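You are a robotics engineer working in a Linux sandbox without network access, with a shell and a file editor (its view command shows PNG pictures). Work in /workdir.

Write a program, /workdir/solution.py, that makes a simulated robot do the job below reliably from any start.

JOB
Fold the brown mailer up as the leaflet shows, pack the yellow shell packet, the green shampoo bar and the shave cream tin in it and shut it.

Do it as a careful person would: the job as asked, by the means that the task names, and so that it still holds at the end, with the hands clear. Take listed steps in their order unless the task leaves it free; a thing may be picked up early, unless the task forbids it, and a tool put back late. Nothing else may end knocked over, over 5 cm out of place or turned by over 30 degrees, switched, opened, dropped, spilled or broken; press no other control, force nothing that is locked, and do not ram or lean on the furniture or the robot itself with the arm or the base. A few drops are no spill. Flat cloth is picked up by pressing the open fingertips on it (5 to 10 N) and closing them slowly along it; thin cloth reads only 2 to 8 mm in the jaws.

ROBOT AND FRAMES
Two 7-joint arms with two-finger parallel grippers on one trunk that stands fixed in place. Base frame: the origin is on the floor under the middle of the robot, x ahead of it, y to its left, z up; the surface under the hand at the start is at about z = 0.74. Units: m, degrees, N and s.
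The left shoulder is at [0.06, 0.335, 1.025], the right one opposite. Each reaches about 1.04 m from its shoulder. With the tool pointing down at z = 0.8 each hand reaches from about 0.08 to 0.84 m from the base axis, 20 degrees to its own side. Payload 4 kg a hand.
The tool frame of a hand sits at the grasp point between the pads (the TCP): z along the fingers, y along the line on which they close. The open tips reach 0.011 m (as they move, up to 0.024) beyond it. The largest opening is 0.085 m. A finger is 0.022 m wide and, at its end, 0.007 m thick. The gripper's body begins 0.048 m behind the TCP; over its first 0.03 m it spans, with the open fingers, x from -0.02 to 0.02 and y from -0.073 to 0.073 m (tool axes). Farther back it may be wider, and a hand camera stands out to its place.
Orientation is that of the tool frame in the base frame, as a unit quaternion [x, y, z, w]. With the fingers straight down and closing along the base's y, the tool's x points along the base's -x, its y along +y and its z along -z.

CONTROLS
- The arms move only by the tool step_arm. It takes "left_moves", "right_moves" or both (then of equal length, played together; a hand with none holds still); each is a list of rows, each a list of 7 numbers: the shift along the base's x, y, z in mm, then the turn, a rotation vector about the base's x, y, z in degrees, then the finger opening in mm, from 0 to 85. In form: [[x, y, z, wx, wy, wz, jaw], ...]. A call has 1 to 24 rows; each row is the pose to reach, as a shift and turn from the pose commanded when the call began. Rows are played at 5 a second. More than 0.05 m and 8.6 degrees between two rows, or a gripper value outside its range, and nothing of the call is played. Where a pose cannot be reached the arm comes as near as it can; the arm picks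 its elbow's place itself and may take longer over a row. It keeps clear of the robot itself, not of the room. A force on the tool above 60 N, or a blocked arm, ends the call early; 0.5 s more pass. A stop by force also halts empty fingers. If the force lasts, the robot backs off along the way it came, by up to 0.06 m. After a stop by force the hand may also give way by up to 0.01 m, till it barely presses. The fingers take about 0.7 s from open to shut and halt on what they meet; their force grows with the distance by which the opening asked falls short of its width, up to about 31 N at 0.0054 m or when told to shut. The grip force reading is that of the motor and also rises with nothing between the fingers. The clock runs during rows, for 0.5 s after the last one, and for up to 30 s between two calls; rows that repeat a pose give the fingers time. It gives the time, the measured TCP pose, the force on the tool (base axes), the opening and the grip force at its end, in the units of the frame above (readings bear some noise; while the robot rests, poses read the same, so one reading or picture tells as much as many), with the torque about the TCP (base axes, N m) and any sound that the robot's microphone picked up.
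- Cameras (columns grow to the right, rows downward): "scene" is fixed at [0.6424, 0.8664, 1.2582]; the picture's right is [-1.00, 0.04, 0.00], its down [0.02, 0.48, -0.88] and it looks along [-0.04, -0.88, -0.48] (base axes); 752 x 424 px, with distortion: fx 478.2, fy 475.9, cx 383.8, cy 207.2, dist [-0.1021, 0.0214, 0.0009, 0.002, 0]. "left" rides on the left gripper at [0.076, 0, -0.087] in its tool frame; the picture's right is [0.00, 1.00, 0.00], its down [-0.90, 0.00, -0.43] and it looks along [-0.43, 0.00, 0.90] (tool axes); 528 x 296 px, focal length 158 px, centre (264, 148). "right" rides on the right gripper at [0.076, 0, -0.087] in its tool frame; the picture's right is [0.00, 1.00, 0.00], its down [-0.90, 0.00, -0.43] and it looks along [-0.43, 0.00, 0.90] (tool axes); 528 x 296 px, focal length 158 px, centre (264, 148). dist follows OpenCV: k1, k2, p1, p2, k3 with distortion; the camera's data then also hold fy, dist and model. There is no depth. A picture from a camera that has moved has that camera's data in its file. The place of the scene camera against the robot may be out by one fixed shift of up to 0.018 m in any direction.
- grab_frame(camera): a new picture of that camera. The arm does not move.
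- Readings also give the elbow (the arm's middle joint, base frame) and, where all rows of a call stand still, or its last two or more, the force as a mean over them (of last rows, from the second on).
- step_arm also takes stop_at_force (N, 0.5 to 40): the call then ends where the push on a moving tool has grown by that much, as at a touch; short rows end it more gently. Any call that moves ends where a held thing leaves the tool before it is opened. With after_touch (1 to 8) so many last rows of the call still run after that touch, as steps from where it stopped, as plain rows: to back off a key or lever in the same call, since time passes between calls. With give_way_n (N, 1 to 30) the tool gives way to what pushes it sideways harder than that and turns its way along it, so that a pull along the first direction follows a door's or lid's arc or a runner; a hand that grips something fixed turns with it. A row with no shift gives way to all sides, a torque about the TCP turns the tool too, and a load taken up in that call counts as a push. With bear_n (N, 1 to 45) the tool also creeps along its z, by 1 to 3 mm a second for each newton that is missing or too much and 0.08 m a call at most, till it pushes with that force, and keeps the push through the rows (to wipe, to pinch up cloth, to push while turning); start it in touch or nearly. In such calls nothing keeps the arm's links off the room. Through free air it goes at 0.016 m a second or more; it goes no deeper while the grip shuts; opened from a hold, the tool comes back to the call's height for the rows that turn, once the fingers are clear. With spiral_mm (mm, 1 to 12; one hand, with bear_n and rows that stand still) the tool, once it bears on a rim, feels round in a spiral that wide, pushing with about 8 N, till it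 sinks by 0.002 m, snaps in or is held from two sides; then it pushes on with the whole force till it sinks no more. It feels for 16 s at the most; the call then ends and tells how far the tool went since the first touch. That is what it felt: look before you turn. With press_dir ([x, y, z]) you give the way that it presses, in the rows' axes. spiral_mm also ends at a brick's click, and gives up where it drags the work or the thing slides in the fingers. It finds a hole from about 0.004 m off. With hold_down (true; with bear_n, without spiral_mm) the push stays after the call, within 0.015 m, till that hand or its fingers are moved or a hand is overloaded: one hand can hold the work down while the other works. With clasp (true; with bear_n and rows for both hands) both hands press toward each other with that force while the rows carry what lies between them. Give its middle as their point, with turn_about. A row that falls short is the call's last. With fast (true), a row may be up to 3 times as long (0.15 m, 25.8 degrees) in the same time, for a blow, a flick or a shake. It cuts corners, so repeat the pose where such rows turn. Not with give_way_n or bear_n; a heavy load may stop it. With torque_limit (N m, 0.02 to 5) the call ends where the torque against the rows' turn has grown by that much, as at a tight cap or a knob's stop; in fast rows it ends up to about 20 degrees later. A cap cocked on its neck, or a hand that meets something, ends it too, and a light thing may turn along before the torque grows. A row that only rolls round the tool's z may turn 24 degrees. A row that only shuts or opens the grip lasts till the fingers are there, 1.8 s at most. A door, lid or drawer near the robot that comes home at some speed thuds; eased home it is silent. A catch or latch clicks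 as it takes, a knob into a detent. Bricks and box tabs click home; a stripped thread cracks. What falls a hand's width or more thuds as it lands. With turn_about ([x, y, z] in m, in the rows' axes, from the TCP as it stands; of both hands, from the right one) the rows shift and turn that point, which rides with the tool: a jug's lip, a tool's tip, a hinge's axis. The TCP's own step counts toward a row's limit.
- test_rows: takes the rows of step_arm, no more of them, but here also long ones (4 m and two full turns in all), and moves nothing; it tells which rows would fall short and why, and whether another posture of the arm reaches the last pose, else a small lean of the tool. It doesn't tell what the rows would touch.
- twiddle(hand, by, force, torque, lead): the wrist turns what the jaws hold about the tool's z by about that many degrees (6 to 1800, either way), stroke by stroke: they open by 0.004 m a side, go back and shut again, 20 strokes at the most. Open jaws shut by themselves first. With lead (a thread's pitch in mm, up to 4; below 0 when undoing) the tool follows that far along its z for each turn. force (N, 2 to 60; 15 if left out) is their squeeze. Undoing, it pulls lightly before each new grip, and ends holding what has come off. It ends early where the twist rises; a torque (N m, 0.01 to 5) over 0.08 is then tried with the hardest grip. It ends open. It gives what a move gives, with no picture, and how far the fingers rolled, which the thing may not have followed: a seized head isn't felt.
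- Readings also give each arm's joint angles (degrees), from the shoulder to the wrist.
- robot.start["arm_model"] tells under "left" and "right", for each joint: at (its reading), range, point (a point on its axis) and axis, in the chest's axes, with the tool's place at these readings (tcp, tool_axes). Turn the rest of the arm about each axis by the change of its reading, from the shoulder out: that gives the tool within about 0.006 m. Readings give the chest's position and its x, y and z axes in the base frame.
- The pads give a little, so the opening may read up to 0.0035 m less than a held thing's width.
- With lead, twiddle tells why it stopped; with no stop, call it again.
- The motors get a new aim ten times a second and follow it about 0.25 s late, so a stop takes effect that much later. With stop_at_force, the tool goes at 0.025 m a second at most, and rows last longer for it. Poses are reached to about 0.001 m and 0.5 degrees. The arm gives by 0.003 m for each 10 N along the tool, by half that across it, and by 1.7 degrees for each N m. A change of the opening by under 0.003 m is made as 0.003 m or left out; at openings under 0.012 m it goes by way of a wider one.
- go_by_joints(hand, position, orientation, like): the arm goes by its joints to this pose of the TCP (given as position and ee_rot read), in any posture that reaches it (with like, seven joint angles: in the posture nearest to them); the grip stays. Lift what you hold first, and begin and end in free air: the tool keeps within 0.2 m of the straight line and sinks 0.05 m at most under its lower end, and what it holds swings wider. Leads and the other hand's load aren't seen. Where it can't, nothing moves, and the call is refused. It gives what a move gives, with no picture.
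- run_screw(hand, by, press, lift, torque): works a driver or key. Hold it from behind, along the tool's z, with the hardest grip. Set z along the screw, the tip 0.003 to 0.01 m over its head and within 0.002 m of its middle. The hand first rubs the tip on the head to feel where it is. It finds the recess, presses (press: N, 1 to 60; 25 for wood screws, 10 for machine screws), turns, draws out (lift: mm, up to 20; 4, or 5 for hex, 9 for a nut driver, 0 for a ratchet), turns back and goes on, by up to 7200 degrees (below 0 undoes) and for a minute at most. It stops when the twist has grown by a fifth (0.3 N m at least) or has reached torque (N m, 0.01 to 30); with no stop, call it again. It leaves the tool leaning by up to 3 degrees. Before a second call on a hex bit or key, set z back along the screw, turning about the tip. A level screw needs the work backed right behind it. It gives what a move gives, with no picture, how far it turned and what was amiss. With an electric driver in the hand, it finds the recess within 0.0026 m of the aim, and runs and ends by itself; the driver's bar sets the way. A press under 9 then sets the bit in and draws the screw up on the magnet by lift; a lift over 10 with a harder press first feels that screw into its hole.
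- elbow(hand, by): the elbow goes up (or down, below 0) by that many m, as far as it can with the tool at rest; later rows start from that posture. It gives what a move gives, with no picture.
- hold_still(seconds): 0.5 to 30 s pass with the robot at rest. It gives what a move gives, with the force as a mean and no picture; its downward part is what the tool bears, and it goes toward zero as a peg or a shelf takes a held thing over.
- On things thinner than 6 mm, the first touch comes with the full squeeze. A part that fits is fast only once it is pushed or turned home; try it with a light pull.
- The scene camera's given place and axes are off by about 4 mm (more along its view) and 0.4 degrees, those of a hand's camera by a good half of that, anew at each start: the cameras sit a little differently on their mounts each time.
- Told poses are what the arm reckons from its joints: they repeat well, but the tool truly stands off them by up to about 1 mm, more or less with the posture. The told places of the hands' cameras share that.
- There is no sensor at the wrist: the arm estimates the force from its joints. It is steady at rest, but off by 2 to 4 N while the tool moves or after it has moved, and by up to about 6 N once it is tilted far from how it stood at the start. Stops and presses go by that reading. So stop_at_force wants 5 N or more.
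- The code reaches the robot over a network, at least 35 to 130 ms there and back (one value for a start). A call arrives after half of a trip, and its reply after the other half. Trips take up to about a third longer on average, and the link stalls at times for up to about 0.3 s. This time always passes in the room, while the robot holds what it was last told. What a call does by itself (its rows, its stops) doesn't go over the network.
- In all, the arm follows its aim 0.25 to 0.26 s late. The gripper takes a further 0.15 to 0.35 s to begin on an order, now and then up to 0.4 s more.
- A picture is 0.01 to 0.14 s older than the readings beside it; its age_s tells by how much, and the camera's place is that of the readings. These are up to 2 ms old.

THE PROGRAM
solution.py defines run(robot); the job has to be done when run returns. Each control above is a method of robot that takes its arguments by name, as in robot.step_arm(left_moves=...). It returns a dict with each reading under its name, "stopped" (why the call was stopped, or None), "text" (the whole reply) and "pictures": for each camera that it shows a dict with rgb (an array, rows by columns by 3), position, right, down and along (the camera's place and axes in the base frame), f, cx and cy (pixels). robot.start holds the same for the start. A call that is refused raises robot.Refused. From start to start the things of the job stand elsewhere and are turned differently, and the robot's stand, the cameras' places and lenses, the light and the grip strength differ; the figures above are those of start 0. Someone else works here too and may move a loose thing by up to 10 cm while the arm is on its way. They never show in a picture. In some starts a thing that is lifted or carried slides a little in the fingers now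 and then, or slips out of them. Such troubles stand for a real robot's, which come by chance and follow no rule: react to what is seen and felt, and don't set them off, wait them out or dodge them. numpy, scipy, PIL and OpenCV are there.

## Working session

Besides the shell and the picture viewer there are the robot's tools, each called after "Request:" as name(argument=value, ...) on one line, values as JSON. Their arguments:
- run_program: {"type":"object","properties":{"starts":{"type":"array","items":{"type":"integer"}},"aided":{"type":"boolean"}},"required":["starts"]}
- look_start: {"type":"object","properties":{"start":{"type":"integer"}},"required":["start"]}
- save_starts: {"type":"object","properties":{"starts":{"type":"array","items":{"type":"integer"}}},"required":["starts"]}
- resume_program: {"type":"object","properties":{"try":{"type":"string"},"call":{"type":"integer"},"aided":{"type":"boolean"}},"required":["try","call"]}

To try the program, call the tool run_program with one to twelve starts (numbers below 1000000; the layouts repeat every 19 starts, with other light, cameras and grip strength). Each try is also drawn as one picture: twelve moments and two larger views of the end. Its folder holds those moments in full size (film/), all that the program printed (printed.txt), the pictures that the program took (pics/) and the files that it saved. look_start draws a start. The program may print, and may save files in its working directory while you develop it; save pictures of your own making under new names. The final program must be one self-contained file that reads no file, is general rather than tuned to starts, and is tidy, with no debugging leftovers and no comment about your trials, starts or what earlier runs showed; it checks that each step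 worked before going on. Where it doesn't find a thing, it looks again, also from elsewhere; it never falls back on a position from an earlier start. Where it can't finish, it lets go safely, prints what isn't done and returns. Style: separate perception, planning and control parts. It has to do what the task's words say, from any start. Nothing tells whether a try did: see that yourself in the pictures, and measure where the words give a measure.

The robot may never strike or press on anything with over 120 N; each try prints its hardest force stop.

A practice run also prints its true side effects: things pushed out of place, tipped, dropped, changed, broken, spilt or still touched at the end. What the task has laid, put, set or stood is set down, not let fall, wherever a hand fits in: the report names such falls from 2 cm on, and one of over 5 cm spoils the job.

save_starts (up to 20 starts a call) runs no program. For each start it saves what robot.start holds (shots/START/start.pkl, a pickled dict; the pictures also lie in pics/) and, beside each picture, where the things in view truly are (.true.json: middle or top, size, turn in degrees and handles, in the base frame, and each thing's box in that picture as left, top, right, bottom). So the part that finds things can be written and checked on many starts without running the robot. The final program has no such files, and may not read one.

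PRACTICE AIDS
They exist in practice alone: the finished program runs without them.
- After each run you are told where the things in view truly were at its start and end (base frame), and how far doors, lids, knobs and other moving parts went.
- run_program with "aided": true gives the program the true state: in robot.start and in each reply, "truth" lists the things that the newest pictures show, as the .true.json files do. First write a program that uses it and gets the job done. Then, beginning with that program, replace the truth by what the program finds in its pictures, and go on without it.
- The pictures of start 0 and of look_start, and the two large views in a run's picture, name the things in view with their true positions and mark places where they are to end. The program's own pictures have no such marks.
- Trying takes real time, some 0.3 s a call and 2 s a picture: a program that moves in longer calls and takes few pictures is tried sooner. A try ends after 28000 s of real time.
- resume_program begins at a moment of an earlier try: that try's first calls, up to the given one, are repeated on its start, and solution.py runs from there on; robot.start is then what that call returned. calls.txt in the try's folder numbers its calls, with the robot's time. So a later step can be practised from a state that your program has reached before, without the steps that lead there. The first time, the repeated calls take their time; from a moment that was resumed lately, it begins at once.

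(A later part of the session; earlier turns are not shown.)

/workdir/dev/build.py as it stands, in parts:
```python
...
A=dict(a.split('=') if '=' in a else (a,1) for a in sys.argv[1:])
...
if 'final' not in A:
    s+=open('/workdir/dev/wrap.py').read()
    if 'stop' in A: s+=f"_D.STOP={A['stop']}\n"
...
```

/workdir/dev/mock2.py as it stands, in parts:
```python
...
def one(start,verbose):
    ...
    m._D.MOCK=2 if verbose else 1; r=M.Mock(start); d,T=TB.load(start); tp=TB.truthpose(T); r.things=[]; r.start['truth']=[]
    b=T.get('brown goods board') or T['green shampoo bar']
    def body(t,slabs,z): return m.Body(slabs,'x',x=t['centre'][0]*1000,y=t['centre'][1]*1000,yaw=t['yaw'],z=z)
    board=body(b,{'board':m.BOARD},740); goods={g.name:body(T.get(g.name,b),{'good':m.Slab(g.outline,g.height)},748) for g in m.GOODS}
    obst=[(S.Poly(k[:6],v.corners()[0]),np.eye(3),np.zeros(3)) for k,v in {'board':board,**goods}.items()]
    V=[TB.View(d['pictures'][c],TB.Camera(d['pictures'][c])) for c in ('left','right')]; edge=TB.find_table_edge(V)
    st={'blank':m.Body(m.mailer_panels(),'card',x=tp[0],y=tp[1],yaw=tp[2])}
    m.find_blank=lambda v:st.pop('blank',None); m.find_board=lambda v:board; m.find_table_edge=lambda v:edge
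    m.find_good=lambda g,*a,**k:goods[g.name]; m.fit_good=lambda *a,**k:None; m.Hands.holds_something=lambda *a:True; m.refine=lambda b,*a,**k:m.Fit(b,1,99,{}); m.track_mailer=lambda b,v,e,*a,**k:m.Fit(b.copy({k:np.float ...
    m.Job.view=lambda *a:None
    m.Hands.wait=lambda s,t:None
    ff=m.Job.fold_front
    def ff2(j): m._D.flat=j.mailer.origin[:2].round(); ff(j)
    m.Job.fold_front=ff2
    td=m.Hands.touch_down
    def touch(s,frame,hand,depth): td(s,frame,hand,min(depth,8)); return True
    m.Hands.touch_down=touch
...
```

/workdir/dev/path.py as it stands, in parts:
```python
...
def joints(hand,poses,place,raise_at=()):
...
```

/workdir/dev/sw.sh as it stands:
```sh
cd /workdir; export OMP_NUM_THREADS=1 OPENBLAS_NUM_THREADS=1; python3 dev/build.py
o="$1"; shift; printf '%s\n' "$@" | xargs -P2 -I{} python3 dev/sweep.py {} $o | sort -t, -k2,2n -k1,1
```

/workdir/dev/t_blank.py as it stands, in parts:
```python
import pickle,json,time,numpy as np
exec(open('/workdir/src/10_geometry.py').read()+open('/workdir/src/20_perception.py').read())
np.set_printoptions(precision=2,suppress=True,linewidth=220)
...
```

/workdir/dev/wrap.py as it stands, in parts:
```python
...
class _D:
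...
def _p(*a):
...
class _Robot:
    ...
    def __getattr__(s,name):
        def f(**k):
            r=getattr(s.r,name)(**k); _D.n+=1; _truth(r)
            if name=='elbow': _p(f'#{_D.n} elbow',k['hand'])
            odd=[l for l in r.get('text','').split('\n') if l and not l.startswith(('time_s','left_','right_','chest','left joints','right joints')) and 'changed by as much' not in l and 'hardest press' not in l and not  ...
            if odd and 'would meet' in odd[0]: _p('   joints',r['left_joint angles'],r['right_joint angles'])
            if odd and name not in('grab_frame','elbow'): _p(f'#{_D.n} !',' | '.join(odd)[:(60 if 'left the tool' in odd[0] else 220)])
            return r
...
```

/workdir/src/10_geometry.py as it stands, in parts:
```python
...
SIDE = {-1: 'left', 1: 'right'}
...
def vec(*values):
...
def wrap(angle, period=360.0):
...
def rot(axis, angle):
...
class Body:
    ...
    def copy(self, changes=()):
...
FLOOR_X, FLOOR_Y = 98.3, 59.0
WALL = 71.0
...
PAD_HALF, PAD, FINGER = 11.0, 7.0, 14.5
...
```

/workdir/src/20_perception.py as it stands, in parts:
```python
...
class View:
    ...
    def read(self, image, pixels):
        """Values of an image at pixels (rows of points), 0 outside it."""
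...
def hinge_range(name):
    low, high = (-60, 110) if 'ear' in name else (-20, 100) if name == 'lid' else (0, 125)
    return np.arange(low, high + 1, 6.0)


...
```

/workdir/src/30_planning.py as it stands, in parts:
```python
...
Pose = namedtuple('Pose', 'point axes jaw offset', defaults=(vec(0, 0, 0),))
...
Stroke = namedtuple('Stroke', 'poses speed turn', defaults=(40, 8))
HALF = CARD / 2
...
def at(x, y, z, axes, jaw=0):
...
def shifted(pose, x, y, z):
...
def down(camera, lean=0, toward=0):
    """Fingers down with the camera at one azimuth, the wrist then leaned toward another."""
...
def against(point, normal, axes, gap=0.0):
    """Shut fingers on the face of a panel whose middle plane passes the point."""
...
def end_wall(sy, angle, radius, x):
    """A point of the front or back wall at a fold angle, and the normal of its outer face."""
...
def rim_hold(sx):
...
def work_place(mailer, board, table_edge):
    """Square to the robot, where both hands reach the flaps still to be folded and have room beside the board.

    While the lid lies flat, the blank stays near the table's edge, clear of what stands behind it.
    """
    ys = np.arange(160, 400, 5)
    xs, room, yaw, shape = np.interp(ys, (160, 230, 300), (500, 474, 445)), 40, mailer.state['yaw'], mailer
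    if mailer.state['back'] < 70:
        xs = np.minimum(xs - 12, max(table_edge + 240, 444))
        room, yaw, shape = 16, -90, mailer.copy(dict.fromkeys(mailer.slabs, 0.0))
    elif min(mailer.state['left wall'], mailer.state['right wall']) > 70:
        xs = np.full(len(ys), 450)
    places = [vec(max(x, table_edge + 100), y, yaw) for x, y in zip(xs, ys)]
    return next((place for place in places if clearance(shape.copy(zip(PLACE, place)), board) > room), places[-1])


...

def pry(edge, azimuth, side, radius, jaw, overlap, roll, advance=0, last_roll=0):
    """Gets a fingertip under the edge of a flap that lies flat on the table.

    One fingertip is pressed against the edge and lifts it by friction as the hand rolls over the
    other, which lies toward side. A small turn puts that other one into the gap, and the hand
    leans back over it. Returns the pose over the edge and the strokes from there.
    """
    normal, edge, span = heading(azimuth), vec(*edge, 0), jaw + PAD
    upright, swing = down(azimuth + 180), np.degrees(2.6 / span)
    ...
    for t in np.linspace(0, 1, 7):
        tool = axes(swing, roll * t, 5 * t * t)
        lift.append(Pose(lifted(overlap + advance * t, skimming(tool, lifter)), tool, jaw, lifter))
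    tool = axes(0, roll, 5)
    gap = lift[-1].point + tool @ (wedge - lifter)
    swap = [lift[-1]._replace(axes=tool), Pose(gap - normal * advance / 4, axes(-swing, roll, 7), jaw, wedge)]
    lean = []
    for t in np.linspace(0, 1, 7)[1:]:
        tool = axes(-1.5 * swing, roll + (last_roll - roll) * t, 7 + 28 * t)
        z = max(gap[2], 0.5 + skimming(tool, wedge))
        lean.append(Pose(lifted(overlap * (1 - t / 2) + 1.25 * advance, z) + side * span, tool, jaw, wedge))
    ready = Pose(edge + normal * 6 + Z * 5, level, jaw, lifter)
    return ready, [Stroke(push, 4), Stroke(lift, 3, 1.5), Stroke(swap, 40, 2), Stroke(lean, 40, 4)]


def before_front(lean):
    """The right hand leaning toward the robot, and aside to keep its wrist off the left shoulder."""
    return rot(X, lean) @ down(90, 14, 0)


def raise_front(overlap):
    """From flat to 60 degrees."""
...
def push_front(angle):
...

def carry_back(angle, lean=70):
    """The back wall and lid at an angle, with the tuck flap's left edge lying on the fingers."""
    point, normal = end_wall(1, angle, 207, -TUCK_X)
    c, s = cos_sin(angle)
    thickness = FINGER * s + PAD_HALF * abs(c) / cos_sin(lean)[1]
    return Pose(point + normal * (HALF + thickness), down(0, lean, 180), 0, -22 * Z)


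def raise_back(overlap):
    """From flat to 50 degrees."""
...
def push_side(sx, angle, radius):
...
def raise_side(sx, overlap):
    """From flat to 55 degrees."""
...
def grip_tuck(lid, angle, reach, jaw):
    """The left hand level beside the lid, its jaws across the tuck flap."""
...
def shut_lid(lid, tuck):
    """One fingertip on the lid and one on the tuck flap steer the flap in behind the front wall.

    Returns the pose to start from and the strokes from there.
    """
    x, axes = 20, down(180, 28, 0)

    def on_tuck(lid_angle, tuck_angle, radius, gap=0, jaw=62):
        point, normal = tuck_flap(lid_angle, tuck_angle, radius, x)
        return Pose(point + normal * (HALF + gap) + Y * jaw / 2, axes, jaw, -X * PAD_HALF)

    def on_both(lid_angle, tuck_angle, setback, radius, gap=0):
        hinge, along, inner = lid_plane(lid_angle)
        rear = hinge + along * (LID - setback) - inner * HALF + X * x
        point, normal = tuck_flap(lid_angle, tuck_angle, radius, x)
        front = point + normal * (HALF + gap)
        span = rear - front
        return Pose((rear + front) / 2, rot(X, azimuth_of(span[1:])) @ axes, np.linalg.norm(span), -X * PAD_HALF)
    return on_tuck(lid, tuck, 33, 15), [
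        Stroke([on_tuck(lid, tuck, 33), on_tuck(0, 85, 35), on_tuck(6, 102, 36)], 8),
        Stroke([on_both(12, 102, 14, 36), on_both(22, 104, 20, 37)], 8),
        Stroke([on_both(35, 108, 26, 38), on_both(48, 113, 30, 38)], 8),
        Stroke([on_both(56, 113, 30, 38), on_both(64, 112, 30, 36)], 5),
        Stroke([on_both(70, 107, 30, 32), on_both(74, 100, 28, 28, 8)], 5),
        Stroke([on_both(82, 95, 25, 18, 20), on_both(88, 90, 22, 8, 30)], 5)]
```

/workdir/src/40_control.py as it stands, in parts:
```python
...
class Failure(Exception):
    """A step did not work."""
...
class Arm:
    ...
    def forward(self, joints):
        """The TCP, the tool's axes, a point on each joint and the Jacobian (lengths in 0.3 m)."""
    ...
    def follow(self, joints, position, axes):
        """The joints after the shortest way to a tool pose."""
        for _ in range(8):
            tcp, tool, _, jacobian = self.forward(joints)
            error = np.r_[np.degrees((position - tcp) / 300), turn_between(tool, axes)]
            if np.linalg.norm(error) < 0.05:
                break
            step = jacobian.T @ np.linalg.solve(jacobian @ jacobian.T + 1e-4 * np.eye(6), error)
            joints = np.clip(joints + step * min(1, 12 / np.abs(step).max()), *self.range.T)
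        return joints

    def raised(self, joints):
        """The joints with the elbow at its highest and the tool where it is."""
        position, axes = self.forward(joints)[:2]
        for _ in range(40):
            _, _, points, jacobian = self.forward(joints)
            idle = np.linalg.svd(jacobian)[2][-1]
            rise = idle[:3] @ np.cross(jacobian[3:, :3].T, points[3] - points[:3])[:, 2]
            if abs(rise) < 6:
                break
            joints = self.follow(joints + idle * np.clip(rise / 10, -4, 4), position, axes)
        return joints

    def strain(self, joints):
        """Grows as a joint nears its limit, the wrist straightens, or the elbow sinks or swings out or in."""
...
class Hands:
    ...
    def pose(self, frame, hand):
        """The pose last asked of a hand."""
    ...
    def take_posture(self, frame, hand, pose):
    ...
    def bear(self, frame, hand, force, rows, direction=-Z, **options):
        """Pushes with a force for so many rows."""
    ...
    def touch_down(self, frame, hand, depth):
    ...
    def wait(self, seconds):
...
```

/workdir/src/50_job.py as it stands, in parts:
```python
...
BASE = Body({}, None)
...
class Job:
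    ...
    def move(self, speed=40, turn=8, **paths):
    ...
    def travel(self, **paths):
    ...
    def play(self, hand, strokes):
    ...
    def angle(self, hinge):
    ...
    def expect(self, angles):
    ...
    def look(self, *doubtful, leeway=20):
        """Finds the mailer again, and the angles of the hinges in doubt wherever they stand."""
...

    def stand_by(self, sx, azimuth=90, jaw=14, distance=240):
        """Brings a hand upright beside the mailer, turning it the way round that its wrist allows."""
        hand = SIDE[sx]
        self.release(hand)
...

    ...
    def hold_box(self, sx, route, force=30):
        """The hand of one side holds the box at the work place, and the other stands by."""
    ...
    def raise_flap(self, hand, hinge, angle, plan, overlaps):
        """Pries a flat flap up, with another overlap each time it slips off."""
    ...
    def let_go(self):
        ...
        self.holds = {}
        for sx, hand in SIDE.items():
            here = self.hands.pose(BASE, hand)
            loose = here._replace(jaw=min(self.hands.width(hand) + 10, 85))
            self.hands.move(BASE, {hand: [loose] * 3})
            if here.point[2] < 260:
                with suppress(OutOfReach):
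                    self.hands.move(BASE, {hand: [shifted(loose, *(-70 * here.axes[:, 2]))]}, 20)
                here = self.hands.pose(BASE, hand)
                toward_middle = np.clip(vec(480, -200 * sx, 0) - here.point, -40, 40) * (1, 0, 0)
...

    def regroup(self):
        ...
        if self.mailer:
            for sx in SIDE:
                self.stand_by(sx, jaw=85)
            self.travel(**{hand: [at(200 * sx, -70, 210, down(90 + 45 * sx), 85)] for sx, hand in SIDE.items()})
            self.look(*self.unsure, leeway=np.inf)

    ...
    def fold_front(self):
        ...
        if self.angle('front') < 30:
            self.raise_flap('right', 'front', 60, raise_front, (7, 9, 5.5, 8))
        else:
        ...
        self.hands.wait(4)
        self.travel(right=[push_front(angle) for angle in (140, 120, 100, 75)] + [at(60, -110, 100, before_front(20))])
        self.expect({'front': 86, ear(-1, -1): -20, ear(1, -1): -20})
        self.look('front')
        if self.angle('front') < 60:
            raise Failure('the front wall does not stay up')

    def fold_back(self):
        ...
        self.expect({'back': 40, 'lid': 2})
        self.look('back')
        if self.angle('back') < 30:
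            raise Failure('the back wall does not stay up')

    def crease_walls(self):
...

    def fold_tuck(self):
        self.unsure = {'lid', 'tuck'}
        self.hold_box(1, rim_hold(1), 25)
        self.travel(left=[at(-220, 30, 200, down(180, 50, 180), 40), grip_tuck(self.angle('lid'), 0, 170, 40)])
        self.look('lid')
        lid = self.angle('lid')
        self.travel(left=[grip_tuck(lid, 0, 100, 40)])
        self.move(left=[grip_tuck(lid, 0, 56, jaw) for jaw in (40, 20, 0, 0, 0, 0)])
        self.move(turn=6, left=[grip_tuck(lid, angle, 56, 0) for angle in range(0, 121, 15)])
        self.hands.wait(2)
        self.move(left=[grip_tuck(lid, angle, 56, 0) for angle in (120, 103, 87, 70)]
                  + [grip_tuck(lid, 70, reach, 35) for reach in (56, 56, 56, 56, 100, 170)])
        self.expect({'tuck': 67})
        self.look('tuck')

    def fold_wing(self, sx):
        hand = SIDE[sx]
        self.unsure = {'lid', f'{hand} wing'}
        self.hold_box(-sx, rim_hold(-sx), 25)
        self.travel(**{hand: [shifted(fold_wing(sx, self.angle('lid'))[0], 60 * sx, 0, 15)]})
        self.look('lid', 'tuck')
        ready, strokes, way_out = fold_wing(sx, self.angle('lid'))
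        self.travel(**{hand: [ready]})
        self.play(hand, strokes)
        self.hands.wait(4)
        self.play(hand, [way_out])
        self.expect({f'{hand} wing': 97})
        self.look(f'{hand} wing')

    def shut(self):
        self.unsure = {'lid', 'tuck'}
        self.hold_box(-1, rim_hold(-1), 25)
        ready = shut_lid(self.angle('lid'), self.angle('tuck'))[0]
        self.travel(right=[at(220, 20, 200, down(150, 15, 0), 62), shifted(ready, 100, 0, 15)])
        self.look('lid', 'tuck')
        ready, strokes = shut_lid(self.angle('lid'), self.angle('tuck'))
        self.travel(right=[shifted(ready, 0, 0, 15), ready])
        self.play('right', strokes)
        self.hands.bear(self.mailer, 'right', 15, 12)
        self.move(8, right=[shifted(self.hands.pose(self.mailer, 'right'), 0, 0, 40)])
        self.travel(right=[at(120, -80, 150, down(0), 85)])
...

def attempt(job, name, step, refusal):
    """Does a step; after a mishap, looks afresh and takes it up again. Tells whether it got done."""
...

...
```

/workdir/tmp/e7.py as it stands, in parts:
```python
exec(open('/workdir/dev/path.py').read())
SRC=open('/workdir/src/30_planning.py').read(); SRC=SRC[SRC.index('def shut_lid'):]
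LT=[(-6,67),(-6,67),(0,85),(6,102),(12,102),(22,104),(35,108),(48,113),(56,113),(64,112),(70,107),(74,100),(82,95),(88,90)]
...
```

```bash
cd /workdir; sed -i "s/m.fit_good=lambda \*a,\*\*k:None;/m.fit_good=lambda *a,**k:None; m.area_inside=lambda *a:999;/" dev/sweep.py dev/mock2.py; sed -i 's/python3 dev\/sweep.py {} $o |/python3 dev\/sweep.py {} $o 2>\&1 | tail -n 30 |/' dev/sw.sh; for s in 3 10 16; do sed -n '/== 13/,$p' runs/045_start$s/log.txt | grep -E "^ L|^==|END|FAIL" | cut -c1-120 | head -24; done
```

```text
== 13 fold the tuck flap in (call 396, 1217s real)
 L58 ag0.92 n261 sp[0.3 0.2 0.1] err [-0.3 -1.7 -0.2]
 L59 ag0.90 n225 sp[0.3 0.3 0.1] err [0.2 -1. -1.] LID-6/-5.6
 L60 ag0.78 n249 sp[0.2 0.3 0.2] err [0.2 -0.9 -0.7] T66/119.1
== 14 fold the left wing in (call 419, 1298s real)
 L61 ag0.82 n270 sp[0.3 0.3 0.2] err [0.2 -1.1 -0.9] LID-8/-5.6 T66/67.0
 L62 ag0.81 n218 sp[0.2 0.2 0.1] err [0.4 -1.3 0.3] LW97/98.9
== 15 fold the right wing in (call 430, 1348s real)
 L63 ag0.93 n247 sp[0.2 0.3 0.1] err [0.2 -1.2 0.3]
 L64 ag0.86 n257 sp[0.3 0.3 0.2] err [-0.2 -0.9 0.2] LID-9/-5.6 T67/66.8
 L65 ag0.89 n239 sp[0.2 0.3 0.1] err [-0.1 -1. 0.4] RW97/100.5
== 16 shut the lid (call 454, 1423s real)
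 L66 ag0.87 n275 sp[0.4 0.3 0.2] err [-0.4 -2.3 -0.3] LID-1/-5.6 T67/66.7
 L67 ag0.96 n249 sp[0.4 0.7 0.3] err [-0.9 -3. 0.3] LID94/91.2
END 1485s real [454. 161. -105.] RO90 RFE90 RT94 RBE90 F89 B91 RI86 RW100 LID91 LO90 LFE90 LT94 LI85 LBE90 LW99 T88
== 13 fold the tuck flap in (call 403, 1221s real)
 L60 ag0.80 n251 sp[0.3 0.2 0.1] err [0.3 1.2 0.4] LO123/89.6
 L61 ag0.80 n226 sp[0.3 0.3 0.1] err [0.2 1.4 -0.] LID-4/-4.2 LO123/89.6
 L62 ag0.68 n220 sp[0.3 0.3 0.2] err [0.2 1.3 0.4] T66/118.4 LO123/89.6
== 14 fold the left wing in (call 428, 1305s real)
 L63 ag0.74 n237 sp[0.3 0.3 0.2] err [0.2 1.3 0.7] LID-0/-2.7 T66/66.6 LO123/89.6
 L64 ag0.72 n203 sp[0.3 0.3 0.2] err [0.1 0.9 0.6] LO123/89.6 LW97/98.2
== 15 fold the right wing in (call 439, 1358s real)
 L65 ag0.84 n217 sp[0.4 0.3 0.1] err [0.3 -0.1 0.7] LO123/89.6
 L66 ag0.69 n187 sp[0.4 0.6 0.2] err [5.4 2.7 0.5] LID-4/-3.9 T66/66.4 LO123/89.7
 L67 ag0.70 n177 sp[0.5 0.7 0.2] err [-0.6 -0.5 1.5] LO123/89.6 RW98/98.9
== 16 shut the lid (call 466, 1447s real)
 L68 ag0.80 n233 sp[0.5 0.4 0.2] err [1.7 1.1 0.7] LID1/-1.4 T67/66.3 LO123/89.6
 L69 ag0.95 n284 sp[0.4 0.4 0.2] err [-0.9 0.9 -0.1] LID87/91.2 LO123/89.6
END 1513s real [452. 164. -96.] B91 LO90 F89 LBE90 LFE90 LT92 RO90 LI88 RBE90 RI88 LID91 RW99 RT92 LW98 RFE90 T88
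== 13 fold the tuck flap in (call 384, 1247s real)
 L56 ag0.93 n257 sp[0.3 0.2 0.1] err [0.4 0.3 0.3]
 L57 ag0.96 n199 sp[0.3 0.3 0.1] err [0.6 0.3 0.3] LID-8/-5.4
 L58 ag0.84 n260 sp[0.3 0.2 0.2] err [-1. 3.2 0.4] T67/119.0
== 14 fold the left wing in (call 409, 1332s real)
 L59 ag0.83 n277 sp[0.3 0.3 0.2] err [0.5 1.7 0.1] LID-8/-6.7 T67/67.2
 L60 ag0.80 n225 sp[0.2 0.2 0.1] err [0.2 0.8 -0.2] LW97/99.5
== 15 fold the right wing in (call 420, 1383s real)
 L61 ag0.96 n241 sp[0.3 0.2 0.1] err [-0.5 0.7 -0.3]
 L62 ag0.85 n292 sp[0.3 0.3 0.2] err [-0.9 0.6 0.] LID-18/-5.0 T68/67.0
 L63 ag0.93 n247 sp[0.3 0.3 0.2] err [0.2 0.5 -0.3] RW97/100.5
== 16 shut the lid (call 446, 1461s real)
 L64 ag0.93 n267 sp[0.3 0.3 0.2] err [0.3 0.3 -0.4] LID-7/-6.1 T70/66.8
FAIL a pose is out of reach
END 1554s real [460. 160. -101.] B90 LID29 LBE90 LW99 RBE90 LO90 RW100 RO90 LT94 T68 LI86 F89 RFE90 LFE90 RT93 RI87
```

```bash
cd /workdir; python3 - <<'E'
p='src/30_planning.py'; s=open(p).read()
a=s.index("    return on_tuck(lid, tuck, 33, 15), [")
s=s[:a]+'''    bent = min(lid + 12, 48)
    bend = [on_tuck(lid, tuck, 33), on_tuck((lid + bent) / 2, 85, 35), on_tuck(bent, 102, 36)]
    lower = ((12, 102, 14, 36), (22, 104, 20, 37), (35, 108, 26, 38), (48, 113, 30, 38))
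    enter = ((56, 113, 30, 38), (64, 112, 30, 36), (70, 107, 30, 32), (74, 100, 28, 28, 8), (82, 95, 25, 18, 20),
             (88, 90, 22, 8, 30))
    return on_tuck(lid, tuck, 33, 15), [Stroke(bend + [on_both(*step) for step in lower if step[0] >= bent], 8),
                                        Stroke([on_both(*step) for step in enter], 5)]
'''
s=s.replace('''    ys = np.arange(160, 400, 5)
    xs, room, yaw, shape = np.interp(ys, (160, 230, 300), (500, 474, 445)), 40, mailer.state['yaw'], mailer
    if mailer.state['back'] < 70:
        xs = np.minimum(xs - 12, max(table_edge + 240, 444))
        room, yaw, shape = 16, -90, mailer.copy(dict.fromkeys(mailer.slabs, 0.0))
    elif min(mailer.state['left wall'], mailer.state['right wall']) > 70:
        xs = np.full(len(ys), 450)
''','''    ys = np.arange(225, 400, 5)
    xs, room, yaw, shape = np.interp(ys, (230, 300), (474, 445)), 25, mailer.state['yaw'], mailer
    if mailer.state['back'] < 70:
        xs = np.minimum(xs - 12, max(table_edge + 240, 444))
        room, yaw, shape = 16, -90, mailer.copy(dict.fromkeys(mailer.slabs, 0.0))
    elif min(mailer.state['left wall'], mailer.state['right wall']) > 70:
        room = 140
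''')
open(p,'w').write(s)
p='src/20_perception.py'; s=open(p).read()
s=s.replace('''    low, high = (-60, 110) if 'ear' in name else (-20, 100) if name == 'lid' else (0, 125)
    return np.arange(low, high + 1, 6.0)''','''    ranges = {'ear': (-60, 110), 'lid': (-12, 90), 'wall': (0, 90)}
    low, high = ranges.get(name.split()[-1], (0, 120))
    return np.arange(low, high + 1, 6.0)''')
open(p,'w').write(s)
p='src/50_job.py'; s=open(p).read()
a=s.index("    def fold_tuck(self):"); b=s.index("def attempt(")
s=s[:a]+'''    def fold_tuck(self):
        self.unsure = {'lid', 'tuck'}
        self.hold_box(1, rim_hold(1), 25)
        start = self.angle('tuck')
        self.travel(left=[at(-220, 30, 200, down(180, 50, 180), 40), grip_tuck(self.angle('lid'), start, 170, 40)])
        self.look()
        grip = partial(grip_tuck, self.angle('lid'))
        self.travel(left=[grip(start, 100, 40)])
        self.move(left=[grip(start, 56, jaw) for jaw in (40, 20, 0, 0, 0, 0)])
        self.move(turn=6, left=[grip(angle, 56, 0) for angle in np.linspace(start, 120, 9)])
        self.hands.wait(2)
        self.move(left=[grip(angle, 56, 0) for angle in (120, 103, 87, 70)]
                  + [grip(70, reach, 35) for reach in (56, 56, 56, 56, 100, 170)])
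        self.expect({'tuck': 67})
        self.check('tuck', 45)

    def fold_wing(self, sx):
        hand, wing = SIDE[sx], f'{SIDE[sx]} wing'
        self.unsure = {'lid', wing}
        self.hold_box(-sx, rim_hold(-sx), 25)
        self.travel(**{hand: [shifted(fold_wing(sx, self.angle('lid'))[0], 60 * sx, 0, 15)]})
        self.look()
        ready, strokes, way_out = fold_wing(sx, self.angle('lid'))
        self.travel(**{hand: [ready]})
        self.play(hand, strokes)
        self.hands.wait(4)
        self.play(hand, [way_out])
        self.expect({wing: 98})
        self.check(wing, 80)

    def shut(self):
        self.unsure = {'lid', 'tuck'}
        if self.angle('lid') < 70:
            self.hold_box(-1, rim_hold(-1), 25)
            ready = shut_lid(self.angle('lid'), self.angle('tuck'))[0]
            self.travel(right=[at(220, 20, 200, down(150, 15, 0), 62), shifted(ready, 100, 0, 15)])
            self.look()
            ready, strokes = shut_lid(self.angle('lid'), self.angle('tuck'))
            self.travel(right=[shifted(ready, 0, 0, 15), ready])
            self.play('right', strokes)
        else:
            self.travel(right=[at(120, -45, 150, down(150), 14), at(20, -45, 110, down(150), 14)])
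            self.hands.touch_down(self.mailer, 'right', 40)
        self.hands.bear(self.mailer, 'right', 15, 12)
        self.move(8, right=[shifted(self.hands.pose(self.mailer, 'right'), 0, 0, 40)])
        self.travel(right=[at(150, -70, 150, down(150), 85)])
        self.stand_by(-1, jaw=85)
        self.expect({'lid': 90, 'tuck': 88})
        self.check('lid', 82)


'''+s[b:]
s=s.replace('''    def stand_by(self, sx''','''    def check(self, hinge, least):
        self.look(hinge)
        if self.angle(hinge) < least:
            raise Failure(f'the {hinge} panel springs back too far')

    def stand_by(self, sx''',1)
s=s.replace('''        self.look('front')
        if self.angle('front') < 60:
            raise Failure('the front wall does not stay up')
''','''        self.check('front', 60)
''')
s=s.replace('''        self.look('back')
        if self.angle('back') < 30:
            raise Failure('the back wall does not stay up')
''','''        self.check('back', 30)
''')
s=s.replace('''            self.hands.move(BASE, {hand: [loose] * 3})
            if here.point[2] < 260:''','''            with suppress(OutOfReach):
                self.hands.move(BASE, {hand: [loose] * 3})
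            if here.point[2] < 260:''')
s=s.replace('''            for sx in SIDE:
                self.stand_by(sx, jaw=85)
            self.travel(**{hand: [at(200 * sx, -70, 210, down(90 + 45 * sx), 85)] for sx, hand in SIDE.items()})
''','''            for sx, hand in SIDE.items():
                try:
                    self.stand_by(sx, jaw=85)
                except OutOfReach:
                    self.hands.take_posture(self.mailer, hand, at(240 * sx, -30, 260, down(90)))
            self.travel(**{hand: [at(200 * sx, -70, 210, down(90 + 45 * sx), 85)] for sx, hand in SIDE.items()})
''')
open(p,'w').write(s)
E
bash dev/sw.sh "-s 10:16" 470,230,-90 470,230,-97 470,230,-84 450,230,-90 490,230,-90 450,280,-90 465,280,-90 465,260,-95
cat > tmp/e8.py <<'E'
exec(open('/workdir/dev/path.py').read())
ready,st=raise_front(7); P=[at(170,-130,110,down(90),30),shifted(ready,0,0,50),ready]+[p for s in st for p in s.poses[-1:]]+[push_front(a) for a in (75,105,135,158)]
for pl in ((462,225,-90),(444,290,-90)):
  for ra in ((0,1),tuple(range(20))):
    Q=joints('right',P,pl,ra); A=ARMS['right']; print(pl,ra[:3])
    for i in range(2,len(P)):
        r=Q[Q[:,9]==i][-1]; print(i,r[:7],A.forward(r[:7])[2][[3,5]].round().astype(int).tolist())
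E
python3 tmp/e8.py
```

```text
(450, 230, -90) e 1
(470, 230, -84) e 1 [16] rflip=-14
(470, 230, -90) e 1
(470, 230, -97) e 1 [13] l6=115 [16] rmast=99
(490, 230, -90) e 1
(465, 260, -95) e 1 [13] l6=115 [16] rmast=99
(450, 280, -90) e 8 [13] l6=114 [16] rmast=102
(465, 280, -90) e 7 [10] rshort=4 [11] rshort=5 [12] rshort=4 [13] l6=114
(462, 225, -90) (0, 1)
2 [ 63.  53.  -2.  78.   2.  50. -69.] [[218, -36, 1281], [314, 185, 1078]]
3 [ 61.  54.  -2.  76.   2.  50. -68.] [[226, -35, 1274], [327, 185, 1073]]
4 [ 60.  47.  -3.  94.   2.  27. -67.] [[219, -68, 1312], [300, 116, 1070]]
5 [ 61.  47.  -3.  95.   6.  25. -63.] [[213, -66, 1314], [289, 115, 1068]]
6 [104.  55.  39. 107.  14.   8. -88.] [[-18, 8, 1264], [143, 115, 1017]]
7 [104.  52.  42. 107.  13.   6. -89.] [[-14, -2, 1278], [163, 109, 1042]]
8 [ 99.  50.  39. 106.  14.   8. -87.] [[13, -9, 1293], [183, 109, 1057]]
9 [ 89.  47.  32. 102.  16.  10. -82.] [[71, -21, 1310], [230, 109, 1072]]
10 [ 79.  47.  24.  98.  16.  11. -78.] [[127, -26, 1308], [277, 109, 1067]]
11 [ 76.  50.  22.  96.  17.  10. -77.] [[146, -18, 1294], [295, 109, 1049]]
(462, 225, -90) (0, 1, 2)
2 [ 63.  53.  -2.  78.   2.  50. -69.] [[218, -36, 1281], [314, 185, 1078]]
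3 [ 61.  54.  -2.  76.   2.  50. -68.] [[226, -35, 1274], [327, 185, 1073]]
4 [ 60.  47.  -3.  94.   2.  27. -67.] [[219, -68, 1312], [300, 116, 1070]]
5 [ 61.  47.  -3.  95.   6.  25. -63.] [[213, -66, 1314], [289, 115, 1068]]
6 [104.  55.  39. 107.  14.   8. -88.] [[-18, 8, 1264], [143, 115, 1017]]
7 [  93.   48.   25.  106.   70.   16. -141.] [[47, -17, 1306], [163, 109, 1042]]
8 [  77.   44.    4.  105.   80.   27. -143.] [[133, -45, 1326], [183, 109, 1057]]
9 [  69.   44.    0.  101.   73.   25. -130.] [[170, -61, 1329], [230, 109, 1072]]
10 [  61.   46.   -3.   97.   68.   23. -121.] [[209, -68, 1318], [277, 109, 1067]]
11 [  61.   48.   -1.   96.   68.   21. -120.] [[218, -57, 1304], [295, 109, 1049]]
(444, 290, -90) (0, 1)
2 [ 67.  59.  -1.  63.   1.  58. -73.] [[204, -1, 1244], [296, 250, 1078]]
3 [ 66.  60.  -1.  62.   1.  59. -71.] [[212, 0, 1237], [309, 250, 1073]]
4 [ 66.  52.  -2.  82.   2.  33. -71.] [[201, -32, 1287], [282, 181, 1070]]
5 [ 67.  51.  -2.  83.   6.  32. -67.] [[195, -31, 1289], [271, 180, 1068]]
6 [102.  57.  33.  93.  18.  19. -93.] [[-10, 19, 1250], [125, 180, 1017]]
7 [102.  55.  37.  94.  17.  17. -95.] [[-8, 10, 1263], [145, 174, 1042]]
8 [ 99.  53.  34.  93.  18.  18. -93.] [[16, 5, 1276], [165, 174, 1057]]
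9 [ 90.  51.  28.  90.  18.  20. -87.] [[69, -2, 1289], [212, 174, 1072]]
10 [ 81.  52.  22.  86.  17.  20. -81.] [[119, -4, 1285], [259, 174, 1067]]
11 [ 78.  54.  20.  85.  17.  19. -80.] [[136, 3, 1271], [277, 174, 1049]]
(444, 290, -90) (0, 1, 2)
2 [ 67.  59.  -1.  63.   1.  58. -73.] [[204, -1, 1244], [296, 250, 1078]]
3 [ 66.  60.  -1.  62.   1.  59. -71.] [[212, 0, 1237], [309, 250, 1073]]
4 [ 66.  52.  -2.  82.   2.  33. -71.] [[201, -32, 1287], [282, 181, 1070]]
5 [ 67.  51.  -2.  83.   6.  32. -67.] [[195, -31, 1289], [271, 180, 1068]]
6 [102.  57.  33.  93.  18.  19. -93.] [[-10, 19, 1250], [125, 180, 1017]]
7 [  86.   50.    9.   93.   64.   30. -132.] [[90, -7, 1293], [145, 174, 1042]]
8 [  80.   49.    3.   92.   65.   32. -128.] [[120, -18, 1301], [165, 174, 1057]]
9 [  72.   48.   -1.   89.   60.   31. -119.] [[160, -31, 1304], [212, 174, 1072]]
10 [  66.   51.   -5.   86.   57.   30. -111.] [[199, -37, 1293], [259, 174, 1067]]
11 [  65.   53.   -2.   84.   55.   27. -109.] [[204, -27, 1279], [277, 174, 1049]]
```

```bash
cd /workdir; cat > tmp/e9.py <<'E'
exec(open('/workdir/dev/path.py').read())
def rep(hand,P,pl,ra,skip):
    Q=joints(hand,P,pl,ra); Q=Q[Q[:,9]>=skip]; A=ARMS[hand]; E=np.array([A.forward(q[:7])[2][[3,5]] for q in Q])
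    mast=min(np.hypot(p[0]+30,p[1]) for e,w in E for p in np.linspace(e,w,4))
    return 'j4 %.0f..%.0f j5 %.0f j6 %.0f..%.0f j7 %.0f..%.0f mast %.0f ey %.0f..%.0f ez %.0f short %.0f strain %.1f'%(Q[:,3].min(),Q[:,3].max(),abs(Q[:,4]).max(),Q[:,5].min(),Q[:,5].max(),Q[:,6].min(),Q[:,6].max(),mast,E[:,0,1].min(),E[:,0,1].max(),E[:,0,2].min(),Q[:,8].max(),max(A.strain(q[:7]) for q in Q))
for name,hand,(ready,st),tail in (('front','right',raise_front(7),[push_front(a) for a in (75,105,135,158)]),('side','right',raise_side(1,6),[push_side(1,92,60)]),('sideL','left',raise_side(-1,6),[push_side(-1,92,60)]),('back','left',raise_back(4.5),[carry_back(88)])):
    up=shifted(ready,0,0,50); S_=[p for s in st for p in s.poses]+tail; lean=st[3].poses
    for pl in ((462,225,-90),(444,290,-90),(470,225,-97)):
        print(name,pl,'plain ',rep(hand,[up,ready]+S_,pl,(0,1),1))
        print(name,pl,'rehear',rep(hand,[up,up._replace(axes=lean[1].axes),up._replace(axes=lean[3].axes),up._replace(axes=lean[-1].axes),up,ready]+S_,pl,(0,1,2,3,4),4))
E
python3 tmp/e9.py
```

```text
front (462, 225, -90) plain  j4 76..112 j5 16 j6 0..53 j7 -92..-63 mast 4 ey -69..10 ez 1250 short 0 strain 5.2
front (462, 225, -90) rehear j4 75..112 j5 64 j6 0..59 j7 -144..-85 mast 10 ey -99..10 ez 1251 short 0 strain 5.2
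front (444, 290, -90) plain  j4 62..99 j5 17 j6 11..61 j7 -99..-67 mast 13 ey -34..19 ez 1237 short 0 strain 4.0
front (444, 290, -90) rehear j4 61..99 j5 54 j6 17..66 j7 -133..-83 mast 41 ey -56..12 ez 1226 short 0 strain 3.0
front (470, 225, -97) plain  j4 72..104 j5 19 j6 11..56 j7 -104..-72 mast 10 ey -56..16 ez 1244 short 0 strain 4.0
front (470, 225, -97) rehear j4 70..104 j5 55 j6 18..61 j7 -139..-89 mast 42 ey -80..9 ez 1251 short 0 strain 3.0
side (462, 225, -90) plain  j4 78..113 j5 19 j6 9..60 j7 44..98 mast 372 ey -472..-159 ez 1210 short 0 strain 5.7
side (462, 225, -90) rehear j4 79..113 j5 78 j6 28..67 j7 72..155 mast 272 ey -335..-71 ez 1264 short 0 strain 0.0
side (444, 290, -90) plain  j4 73..113 j5 18 j6 3..62 j7 37..90 mast 346 ey -415..-121 ez 1208 short 0 strain 4.0
side (444, 290, -90) rehear j4 74..113 j5 90 j6 23..69 j7 65..158 mast 241 ey -287..-38 ez 1250 short 0 strain 0.0
side (470, 225, -97) plain  j4 85..122 j5 14 j6 -4..54 j7 35..85 mast 361 ey -476..-156 ez 1209 short 0 strain 6.3
side (470, 225, -97) rehear j4 86..123 j5 102 j6 19..63 j7 66..173 mast 250 ey -331..-63 ez 1278 short 0 strain 0.9
sideL (462, 225, -90) plain  j4 84..110 j5 21 j6 30..68 j7 99..142 mast 542 ey 435..641 ez 1224 short 0 strain 0.0
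sideL (462, 225, -90) rehear j4 84..111 j5 38 j6 31..74 j7 115..158 mast 497 ey 373..586 ez 1242 short 0 strain 0.0
sideL (444, 290, -90) plain  j4 75..108 j5 19 j6 31..76 j7 106..147 mast 564 ey 472..657 ez 1210 short 0 strain 0.0
sideL (444, 290, -90) rehear j4 76..108 j5 33 j6 32..81 j7 120..160 mast 526 ey 418..616 ez 1223 short 0 strain 0.0
sideL (470, 225, -97) plain  j4 72..103 j5 20 j6 34..77 j7 104..144 mast 552 ey 427..620 ez 1201 short 0 strain 0.0
sideL (470, 225, -97) rehear j4 72..103 j5 35 j6 36..81 j7 118..156 mast 510 ey 368..572 ez 1214 short 0 strain 0.0
back (462, 225, -90) plain  j4 31..82 j5 32 j6 39..90 j7 90..125 mast 563 ey 331..610 ez 1066 short 0 strain 0.0
back (462, 225, -90) rehear j4 31..82 j5 44 j6 41..94 j7 100..134 mast 539 ey 296..561 ez 1077 short 0 strain 0.0
back (444, 290, -90) plain  j4 25..77 j5 30 j6 38..98 j7 97..126 mast 582 ey 369..629 ez 1052 short 0 strain 0.0
back (444, 290, -90) rehear j4 25..77 j5 42 j6 39..101 j7 106..135 mast 560 ey 333..586 ez 1061 short 0 strain 0.0
back (470, 225, -97) plain  j4 2..71 j5 32 j6 43..117 j7 94..124 mast 564 ey 312..581 ez 921 short 145 strain 2.8
back (470, 225, -97) rehear j4 2..72 j5 48 j6 44..117 j7 91..132 mast 542 ey 285..534 ez 900 short 153 strain 3.2
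```

```bash
cd /workdir; cat > tmp/e10.py <<'E'
exec(open('/workdir/dev/path.py').read())
ready,st=raise_front(7); up=shifted(ready,0,0,50); lean=st[3].poses
P=[up,up._replace(axes=lean[1].axes),up._replace(axes=lean[3].axes),up._replace(axes=lean[-1].axes),up,ready,st[1].poses[-1],st[2].poses[-1],lean[2],lean[-1],st[4].poses[0],push_front(60),push_front(105)]
A=ARMS['right']
Q=joints('right',P,(462,225,-90),(0,1,2,3,4))
for i in range(len(P)):
    r=Q[Q[:,9]==i][-1]; q=A.raised(r[:7]); print(i,r[:7],A.forward(r[:7])[2][[3,5]].round().astype(int).tolist(),'raised',q,A.forward(q)[2][3])
E
python3 tmp/e10.py; grep -n "def elbow" -A14 dev/mock.py; grep -n "elbow" runs/045_start16/calls.txt | head -5; sed -n '/== 2/,/== 3/p' runs/045_start16/log.txt | cut -c1-140
```

```text
0 [ 63.  48.  -2.  76.   2.  56. -69.] [[209, -53, 1304], [314, 185, 1128]] raised [ 63.  48.  -2.  76.   2.  56. -69.] [ 209.  -53. 1304.]
1 [ 74.  41.   7. 100.  15.  23. -74.] [[140, -67, 1343], [227, 114, 1101]] raised [ 74.  41.   7. 100.  15.  23. -74.] [ 140.  -67. 1343.]
2 [ 90.  43.  22. 104.  20.  17. -85.] [[68, -41, 1331], [179, 115, 1081]] raised [  80.   42.    8.  104.   46.   22. -107.] [ 114.  -55. 1338.]
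3 [  96.   46.   23.  106.   54.   19. -122.] [[35, -27, 1316], [134, 115, 1054]] raised [  84.   44.    6.  106.   71.   29. -135.] [  96.  -38. 1326.]
4 [ 50.  52. -27.  75.  25.  59. -85.] [[276, -83, 1288], [314, 185, 1128]] raised [ 62.  48.  -2.  76.   2.  56. -69.] [ 210.  -54. 1305.]
5 [ 50.  56. -26.  77.  26.  53. -86.] [[285, -67, 1264], [314, 185, 1078]] raised [ 62.  53.  -2.  78.   2.  50. -69.] [ 219.  -36. 1281.]
6 [ 48.  50. -22.  93.  32.  30. -91.] [[277, -97, 1300], [300, 116, 1070]] raised [ 59.  47.  -4.  94.   3.  27. -68.] [ 222.  -69. 1312.]
7 [ 49.  49. -22.  95.  36.  29. -88.] [[270, -94, 1303], [289, 115, 1068]] raised [ 60.  47.  -4.  95.   9.  25. -65.] [ 217.  -68. 1314.]
8 [  71.   46.    0.  102.   49.   20. -107.] [[162, -46, 1318], [212, 115, 1053]] raised [  71.   46.    0.  102.   49.   20. -107.] [ 162.  -46. 1318.]
9 [  96.   51.   26.  106.   60.   14. -130.] [[30, -1, 1286], [143, 115, 1017]] raised [  82.   49.    5.  106.   80.   28. -144.] [ 108.  -16. 1300.]
10 [ 108.   57.   44.  112.   63.    0. -145.] [[-41, 10, 1251], [140, 88, 1006]] raised [ 108.   57.   44.  112.   63.    0. -145.] [ -41.   10. 1251.]
11 [  96.   48.   29.  107.   64.   13. -137.] [[34, -14, 1302], [163, 109, 1042]] raised [  80.   46.    5.  106.   84.   29. -149.] [ 117.  -34. 1319.]
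12 [  78.   44.   15.  102.   59.   17. -120.] [[125, -43, 1326], [230, 109, 1072]] raised [  73.   44.    6.  101.   69.   22. -127.] [ 151.  -54. 1329.]
50:    def elbow(s,hand,by): s.n+=1; s.t+=2; s.q[hand]=s.A[hand].raised(s.q[hand]); print('   MOCK elbow',s.n,hand); return s.reply()
51-    def hold_still(s,seconds): s.n+=1; s.t+=seconds; return s.reply()
52-    def grab_frame(s,camera): s.n+=1; return {'pictures':{camera:s.d['pictures'][camera]},'stopped':None,'text':''}
53-if __name__=='__main__':
54-    sp=importlib.util.spec_from_file_location('sol','/workdir/solution.py'); m=importlib.util.module_from_spec(sp); sp.loader.exec_module(m)
55-    m.MOCK=int(sys.argv[2]) if len(sys.argv)>2 else 1; r=Mock(int(sys.argv[1]) if len(sys.argv)>1 else 0); m.run(r); print('time',r.t,{h:np.round(r.q[h]) for h in r.q})
52:52 81.4 s elbow
56:56 84.1 s elbow
58:58 86.4 s elbow
60:60 88.5 s elbow
63:63 95.5 s elbow
== 2 fold the front wall up (call 35, 107s real)
#36 56s l:[-55 46 122] F[0 1 0] w85 r:[171 -129 110] F[0 0 0] w30 [-0. 0.8 -0.3] 
#37 58s l:[5 34 52] F[0 2 0] w85 [-0. 0.8 -0.3] 
 L10 ag0.93 n333 sp[0.1 0.2 0.1] err [-0.3 1.3 -0.3]
#40 60s l:[5 25 12] F[0 1 0] w85 [-0.3 1.3 -0.3] 
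#41 62s l:[5 25 6] F[0 1 1] w85 [-0.1 1.6 -0.2] 
#42 63s l:[6 25 6] F[-3 -6 28] w86 [0. 1.7 -0.2] 
#43 64s l:[6 25 5] F[-1 1 29] w86 [0. 1.7 -0.2] 
#44 66s r:[39 -149 54] F[-1 -1 0] w30 [0. 1.7 -0.2] 
 L11 ag0.85 n243 sp[0.2 0.3 0.1] err [-0.4 0.6 0.]
#47 68s r:[40 -148 5] F[-2 0 1] w30 [-0.4 0.6 0.] 
#48 69s r:[39 -141 0] F[1 -10 4] w30 [-0.4 0.6 0.] 
#49 72s r:[39 -140 4] F[0 -8 -3] w30 [-0.4 0.6 0.] F7
#50 74s r:[40 -140 5] F[-1 -8 2] w30 [-0.4 0.6 0.] 
#51 ! the right forearm leant on something, up to 27 N
#51 80s r:[41 -135 8] F[1 -6 -3] w30 j6=-9 [-0. 1.2 0.4] F15
#52 elbow right
#53 83s r:[36 -102 45] F[4 -4 -5] w0 j6=-22 [0.4 2.2 0.8] F56
 L12 ag0.71 n218 sp[0.3 0.2 0.1] err [-0.3 0.8 -0.3] F57/55.6
#56 elbow right
#57 ! stopped in row 4 (right hand): the held thing left the tool;
#58 elbow right
#59 88s r:[35 -21 49] F[0 -3 0] w0 j6=-8 [-0.3 0.8 -0.3] F133
#60 elbow right
#61 90s r:[36 -8 35] F[5 -11 13] w0 j6=-8 [-0.3 0.8 -0.4] F148 RFE-28 LFE-28
#63 elbow right
#64 98s r:[60 -110 100] F[1 0 0] w0 j6=-26 [-0.3 0.8 -0.3] F88 RFE-21 LFE-21
 L13 ag0.81 n290 sp[0.2 0.2 0.1] err [0.1 0.7 -0.2] F87/87.9
== 3 fold the back wall up (call 66, 202s real)
```

```bash
cd /workdir; python3 - <<'E'
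p='src/30_planning.py'; s=open(p).read()
s=s.replace("def pry(edge, azimuth, side, radius, jaw, overlap, roll, advance=0, last_roll=0):","def pry(edge, azimuth, side, radius, jaw, overlap, roll, advance=0, last_roll=0, last_lean=35):")
s=s.replace("roll + (last_roll - roll) * t, 7 + 28 * t)","roll + (last_roll - roll) * t, 7 + (last_lean - 7) * t)")
a=s.index("def before_front("); b=s.index("def carry_back(")
s=s[:a]+'''def before_front(angle):
    """The right hand before the front wall at some angle.

    It leans toward the robot as far as there is room for the wrist, and aside to keep off the left shoulder.
    """
    return rot(X, np.interp(angle, (15, 65), (21, 30))) @ down(90, 12, 0)


def raise_front(overlap):
    """From flat to 65 degrees."""
    ready, strokes = pry((22, -FLOOR_Y - WALL), 270, X, WALL, 30, overlap, 12, last_roll=12, last_lean=20)
    under = strokes[-1].poses[-1]
    poses = [Pose(under.point + vec(0, 3, 6), before_front(0), 0, vec(PAD_HALF, 0, under.offset[2] - 3))]
    for angle in (30, 40, 52):
        point, normal = end_wall(-1, angle, WALL, 50)
        poses.append(Pose(point + normal * HALF, before_front(angle), 0, vec(PAD_HALF, 0, -13)))
    return ready, strokes + [Stroke(poses + [push_front(65)])]


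def push_front(angle):
    return against(*end_wall(-1, angle, 60, 35), before_front(angle))


'''+s[b:]
open(p,'w').write(s)
p='src/50_job.py'; s=open(p).read()
s=s.replace("self.raise_flap('right', 'front', 60,","self.raise_flap('right', 'front', 65,")
s=s.replace("[at(60, -110, 100, before_front(20))]","[at(60, -110, 100, before_front(0))]")
open(p,'w').write(s)
p='src/40_control.py'; s=open(p).read()
a=s.index("        for _ in range(40):"); b=s.index("        return joints\n\n    def strain")
s=s[:a]+'''        for _ in range(40):
            _, _, points, jacobian = self.forward(joints)
            idle = np.linalg.svd(jacobian)[2][-1]
            drift = idle[:3] @ np.cross(jacobian[3:, :3].T, points[3] - points[:3])
            if abs(drift[2]) < max(0.1 * np.linalg.norm(drift), 1):
                break
            joints = self.follow(joints + idle * np.sign(drift[2]) * 5, position, axes)
'''+s[b:]
open(p,'w').write(s)
p='dev/wrap.py'; s=open(p).read()
s=s.replace("""            if name=='elbow': _p(""","""            if name!='grab_frame' and not _D.MOCK:
                with open('joints.txt','a') as jf: jf.write(repr((_D.n,_D.step,name,k.get('hand'),r['left_joint angles'],r['right_joint angles'],r.get('left_elbow'),r.get('right_elbow')))+'\\n')
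            if name=='elbow': _p(""")
open(p,'w').write(s)
E
grep -n "def raised" -A12 dev/kin.py; bash dev/sw.sh "-s 2:4" 462,225,-90 450,225,-90 470,225,-94 444,290,-90 450,290,-94 470,180,-90 480,180,-94 455,180,-86
```

```text
34:    def raised(s,q):
35-        p,R=s.fk(q)[:2]
36-        for i in range(60):
37-            t,M,P,A=s.fk(q); J=np.vstack([np.cross(A,t-P).T/300,A.T]); n=np.linalg.svd(J)[2][-1]
38-            g=sum(n[j]*np.cross(A[j],P[3]-P[j])[2] for j in range(3))
39-            if abs(g)<6: break
40-            q=s.ik(q+n*np.sign(g)*min(4,abs(g)/10),p,R)[0]
41-        return q
42-def arms(start=0):
43-    d=pickle.load(open(f'/workdir/shots/{start}/start.pkl','rb'))
44-    return {h:Arm(d['arm_model'][h]) for h in ('left','right')}
45-if __name__=='__main__':
46-    A=arms(); np.set_printoptions(precision=1,suppress=True)
(455, 180, -86) e 3 [2] rmast=116 arms=16 [4] l7=173
(470, 180, -90) e 4 [2] rmast=128 arms=16 [4] l7=172
(480, 180, -94) e 2 [2] arms=16 [4] l7=159 l6=111
(450, 225, -90) e 2 [2] rmast=135 arms=16 [4] l7=166
(462, 225, -90) e 2 [2] arms=16 [4] l7=164
(470, 225, -94) e 1 [2] arms=16 [4] l7=159 l6=112
(444, 290, -90) e 1 [2] arms=16
(450, 290, -94) e 1 [2] arms=16 [4] l7=160 l6=114
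```

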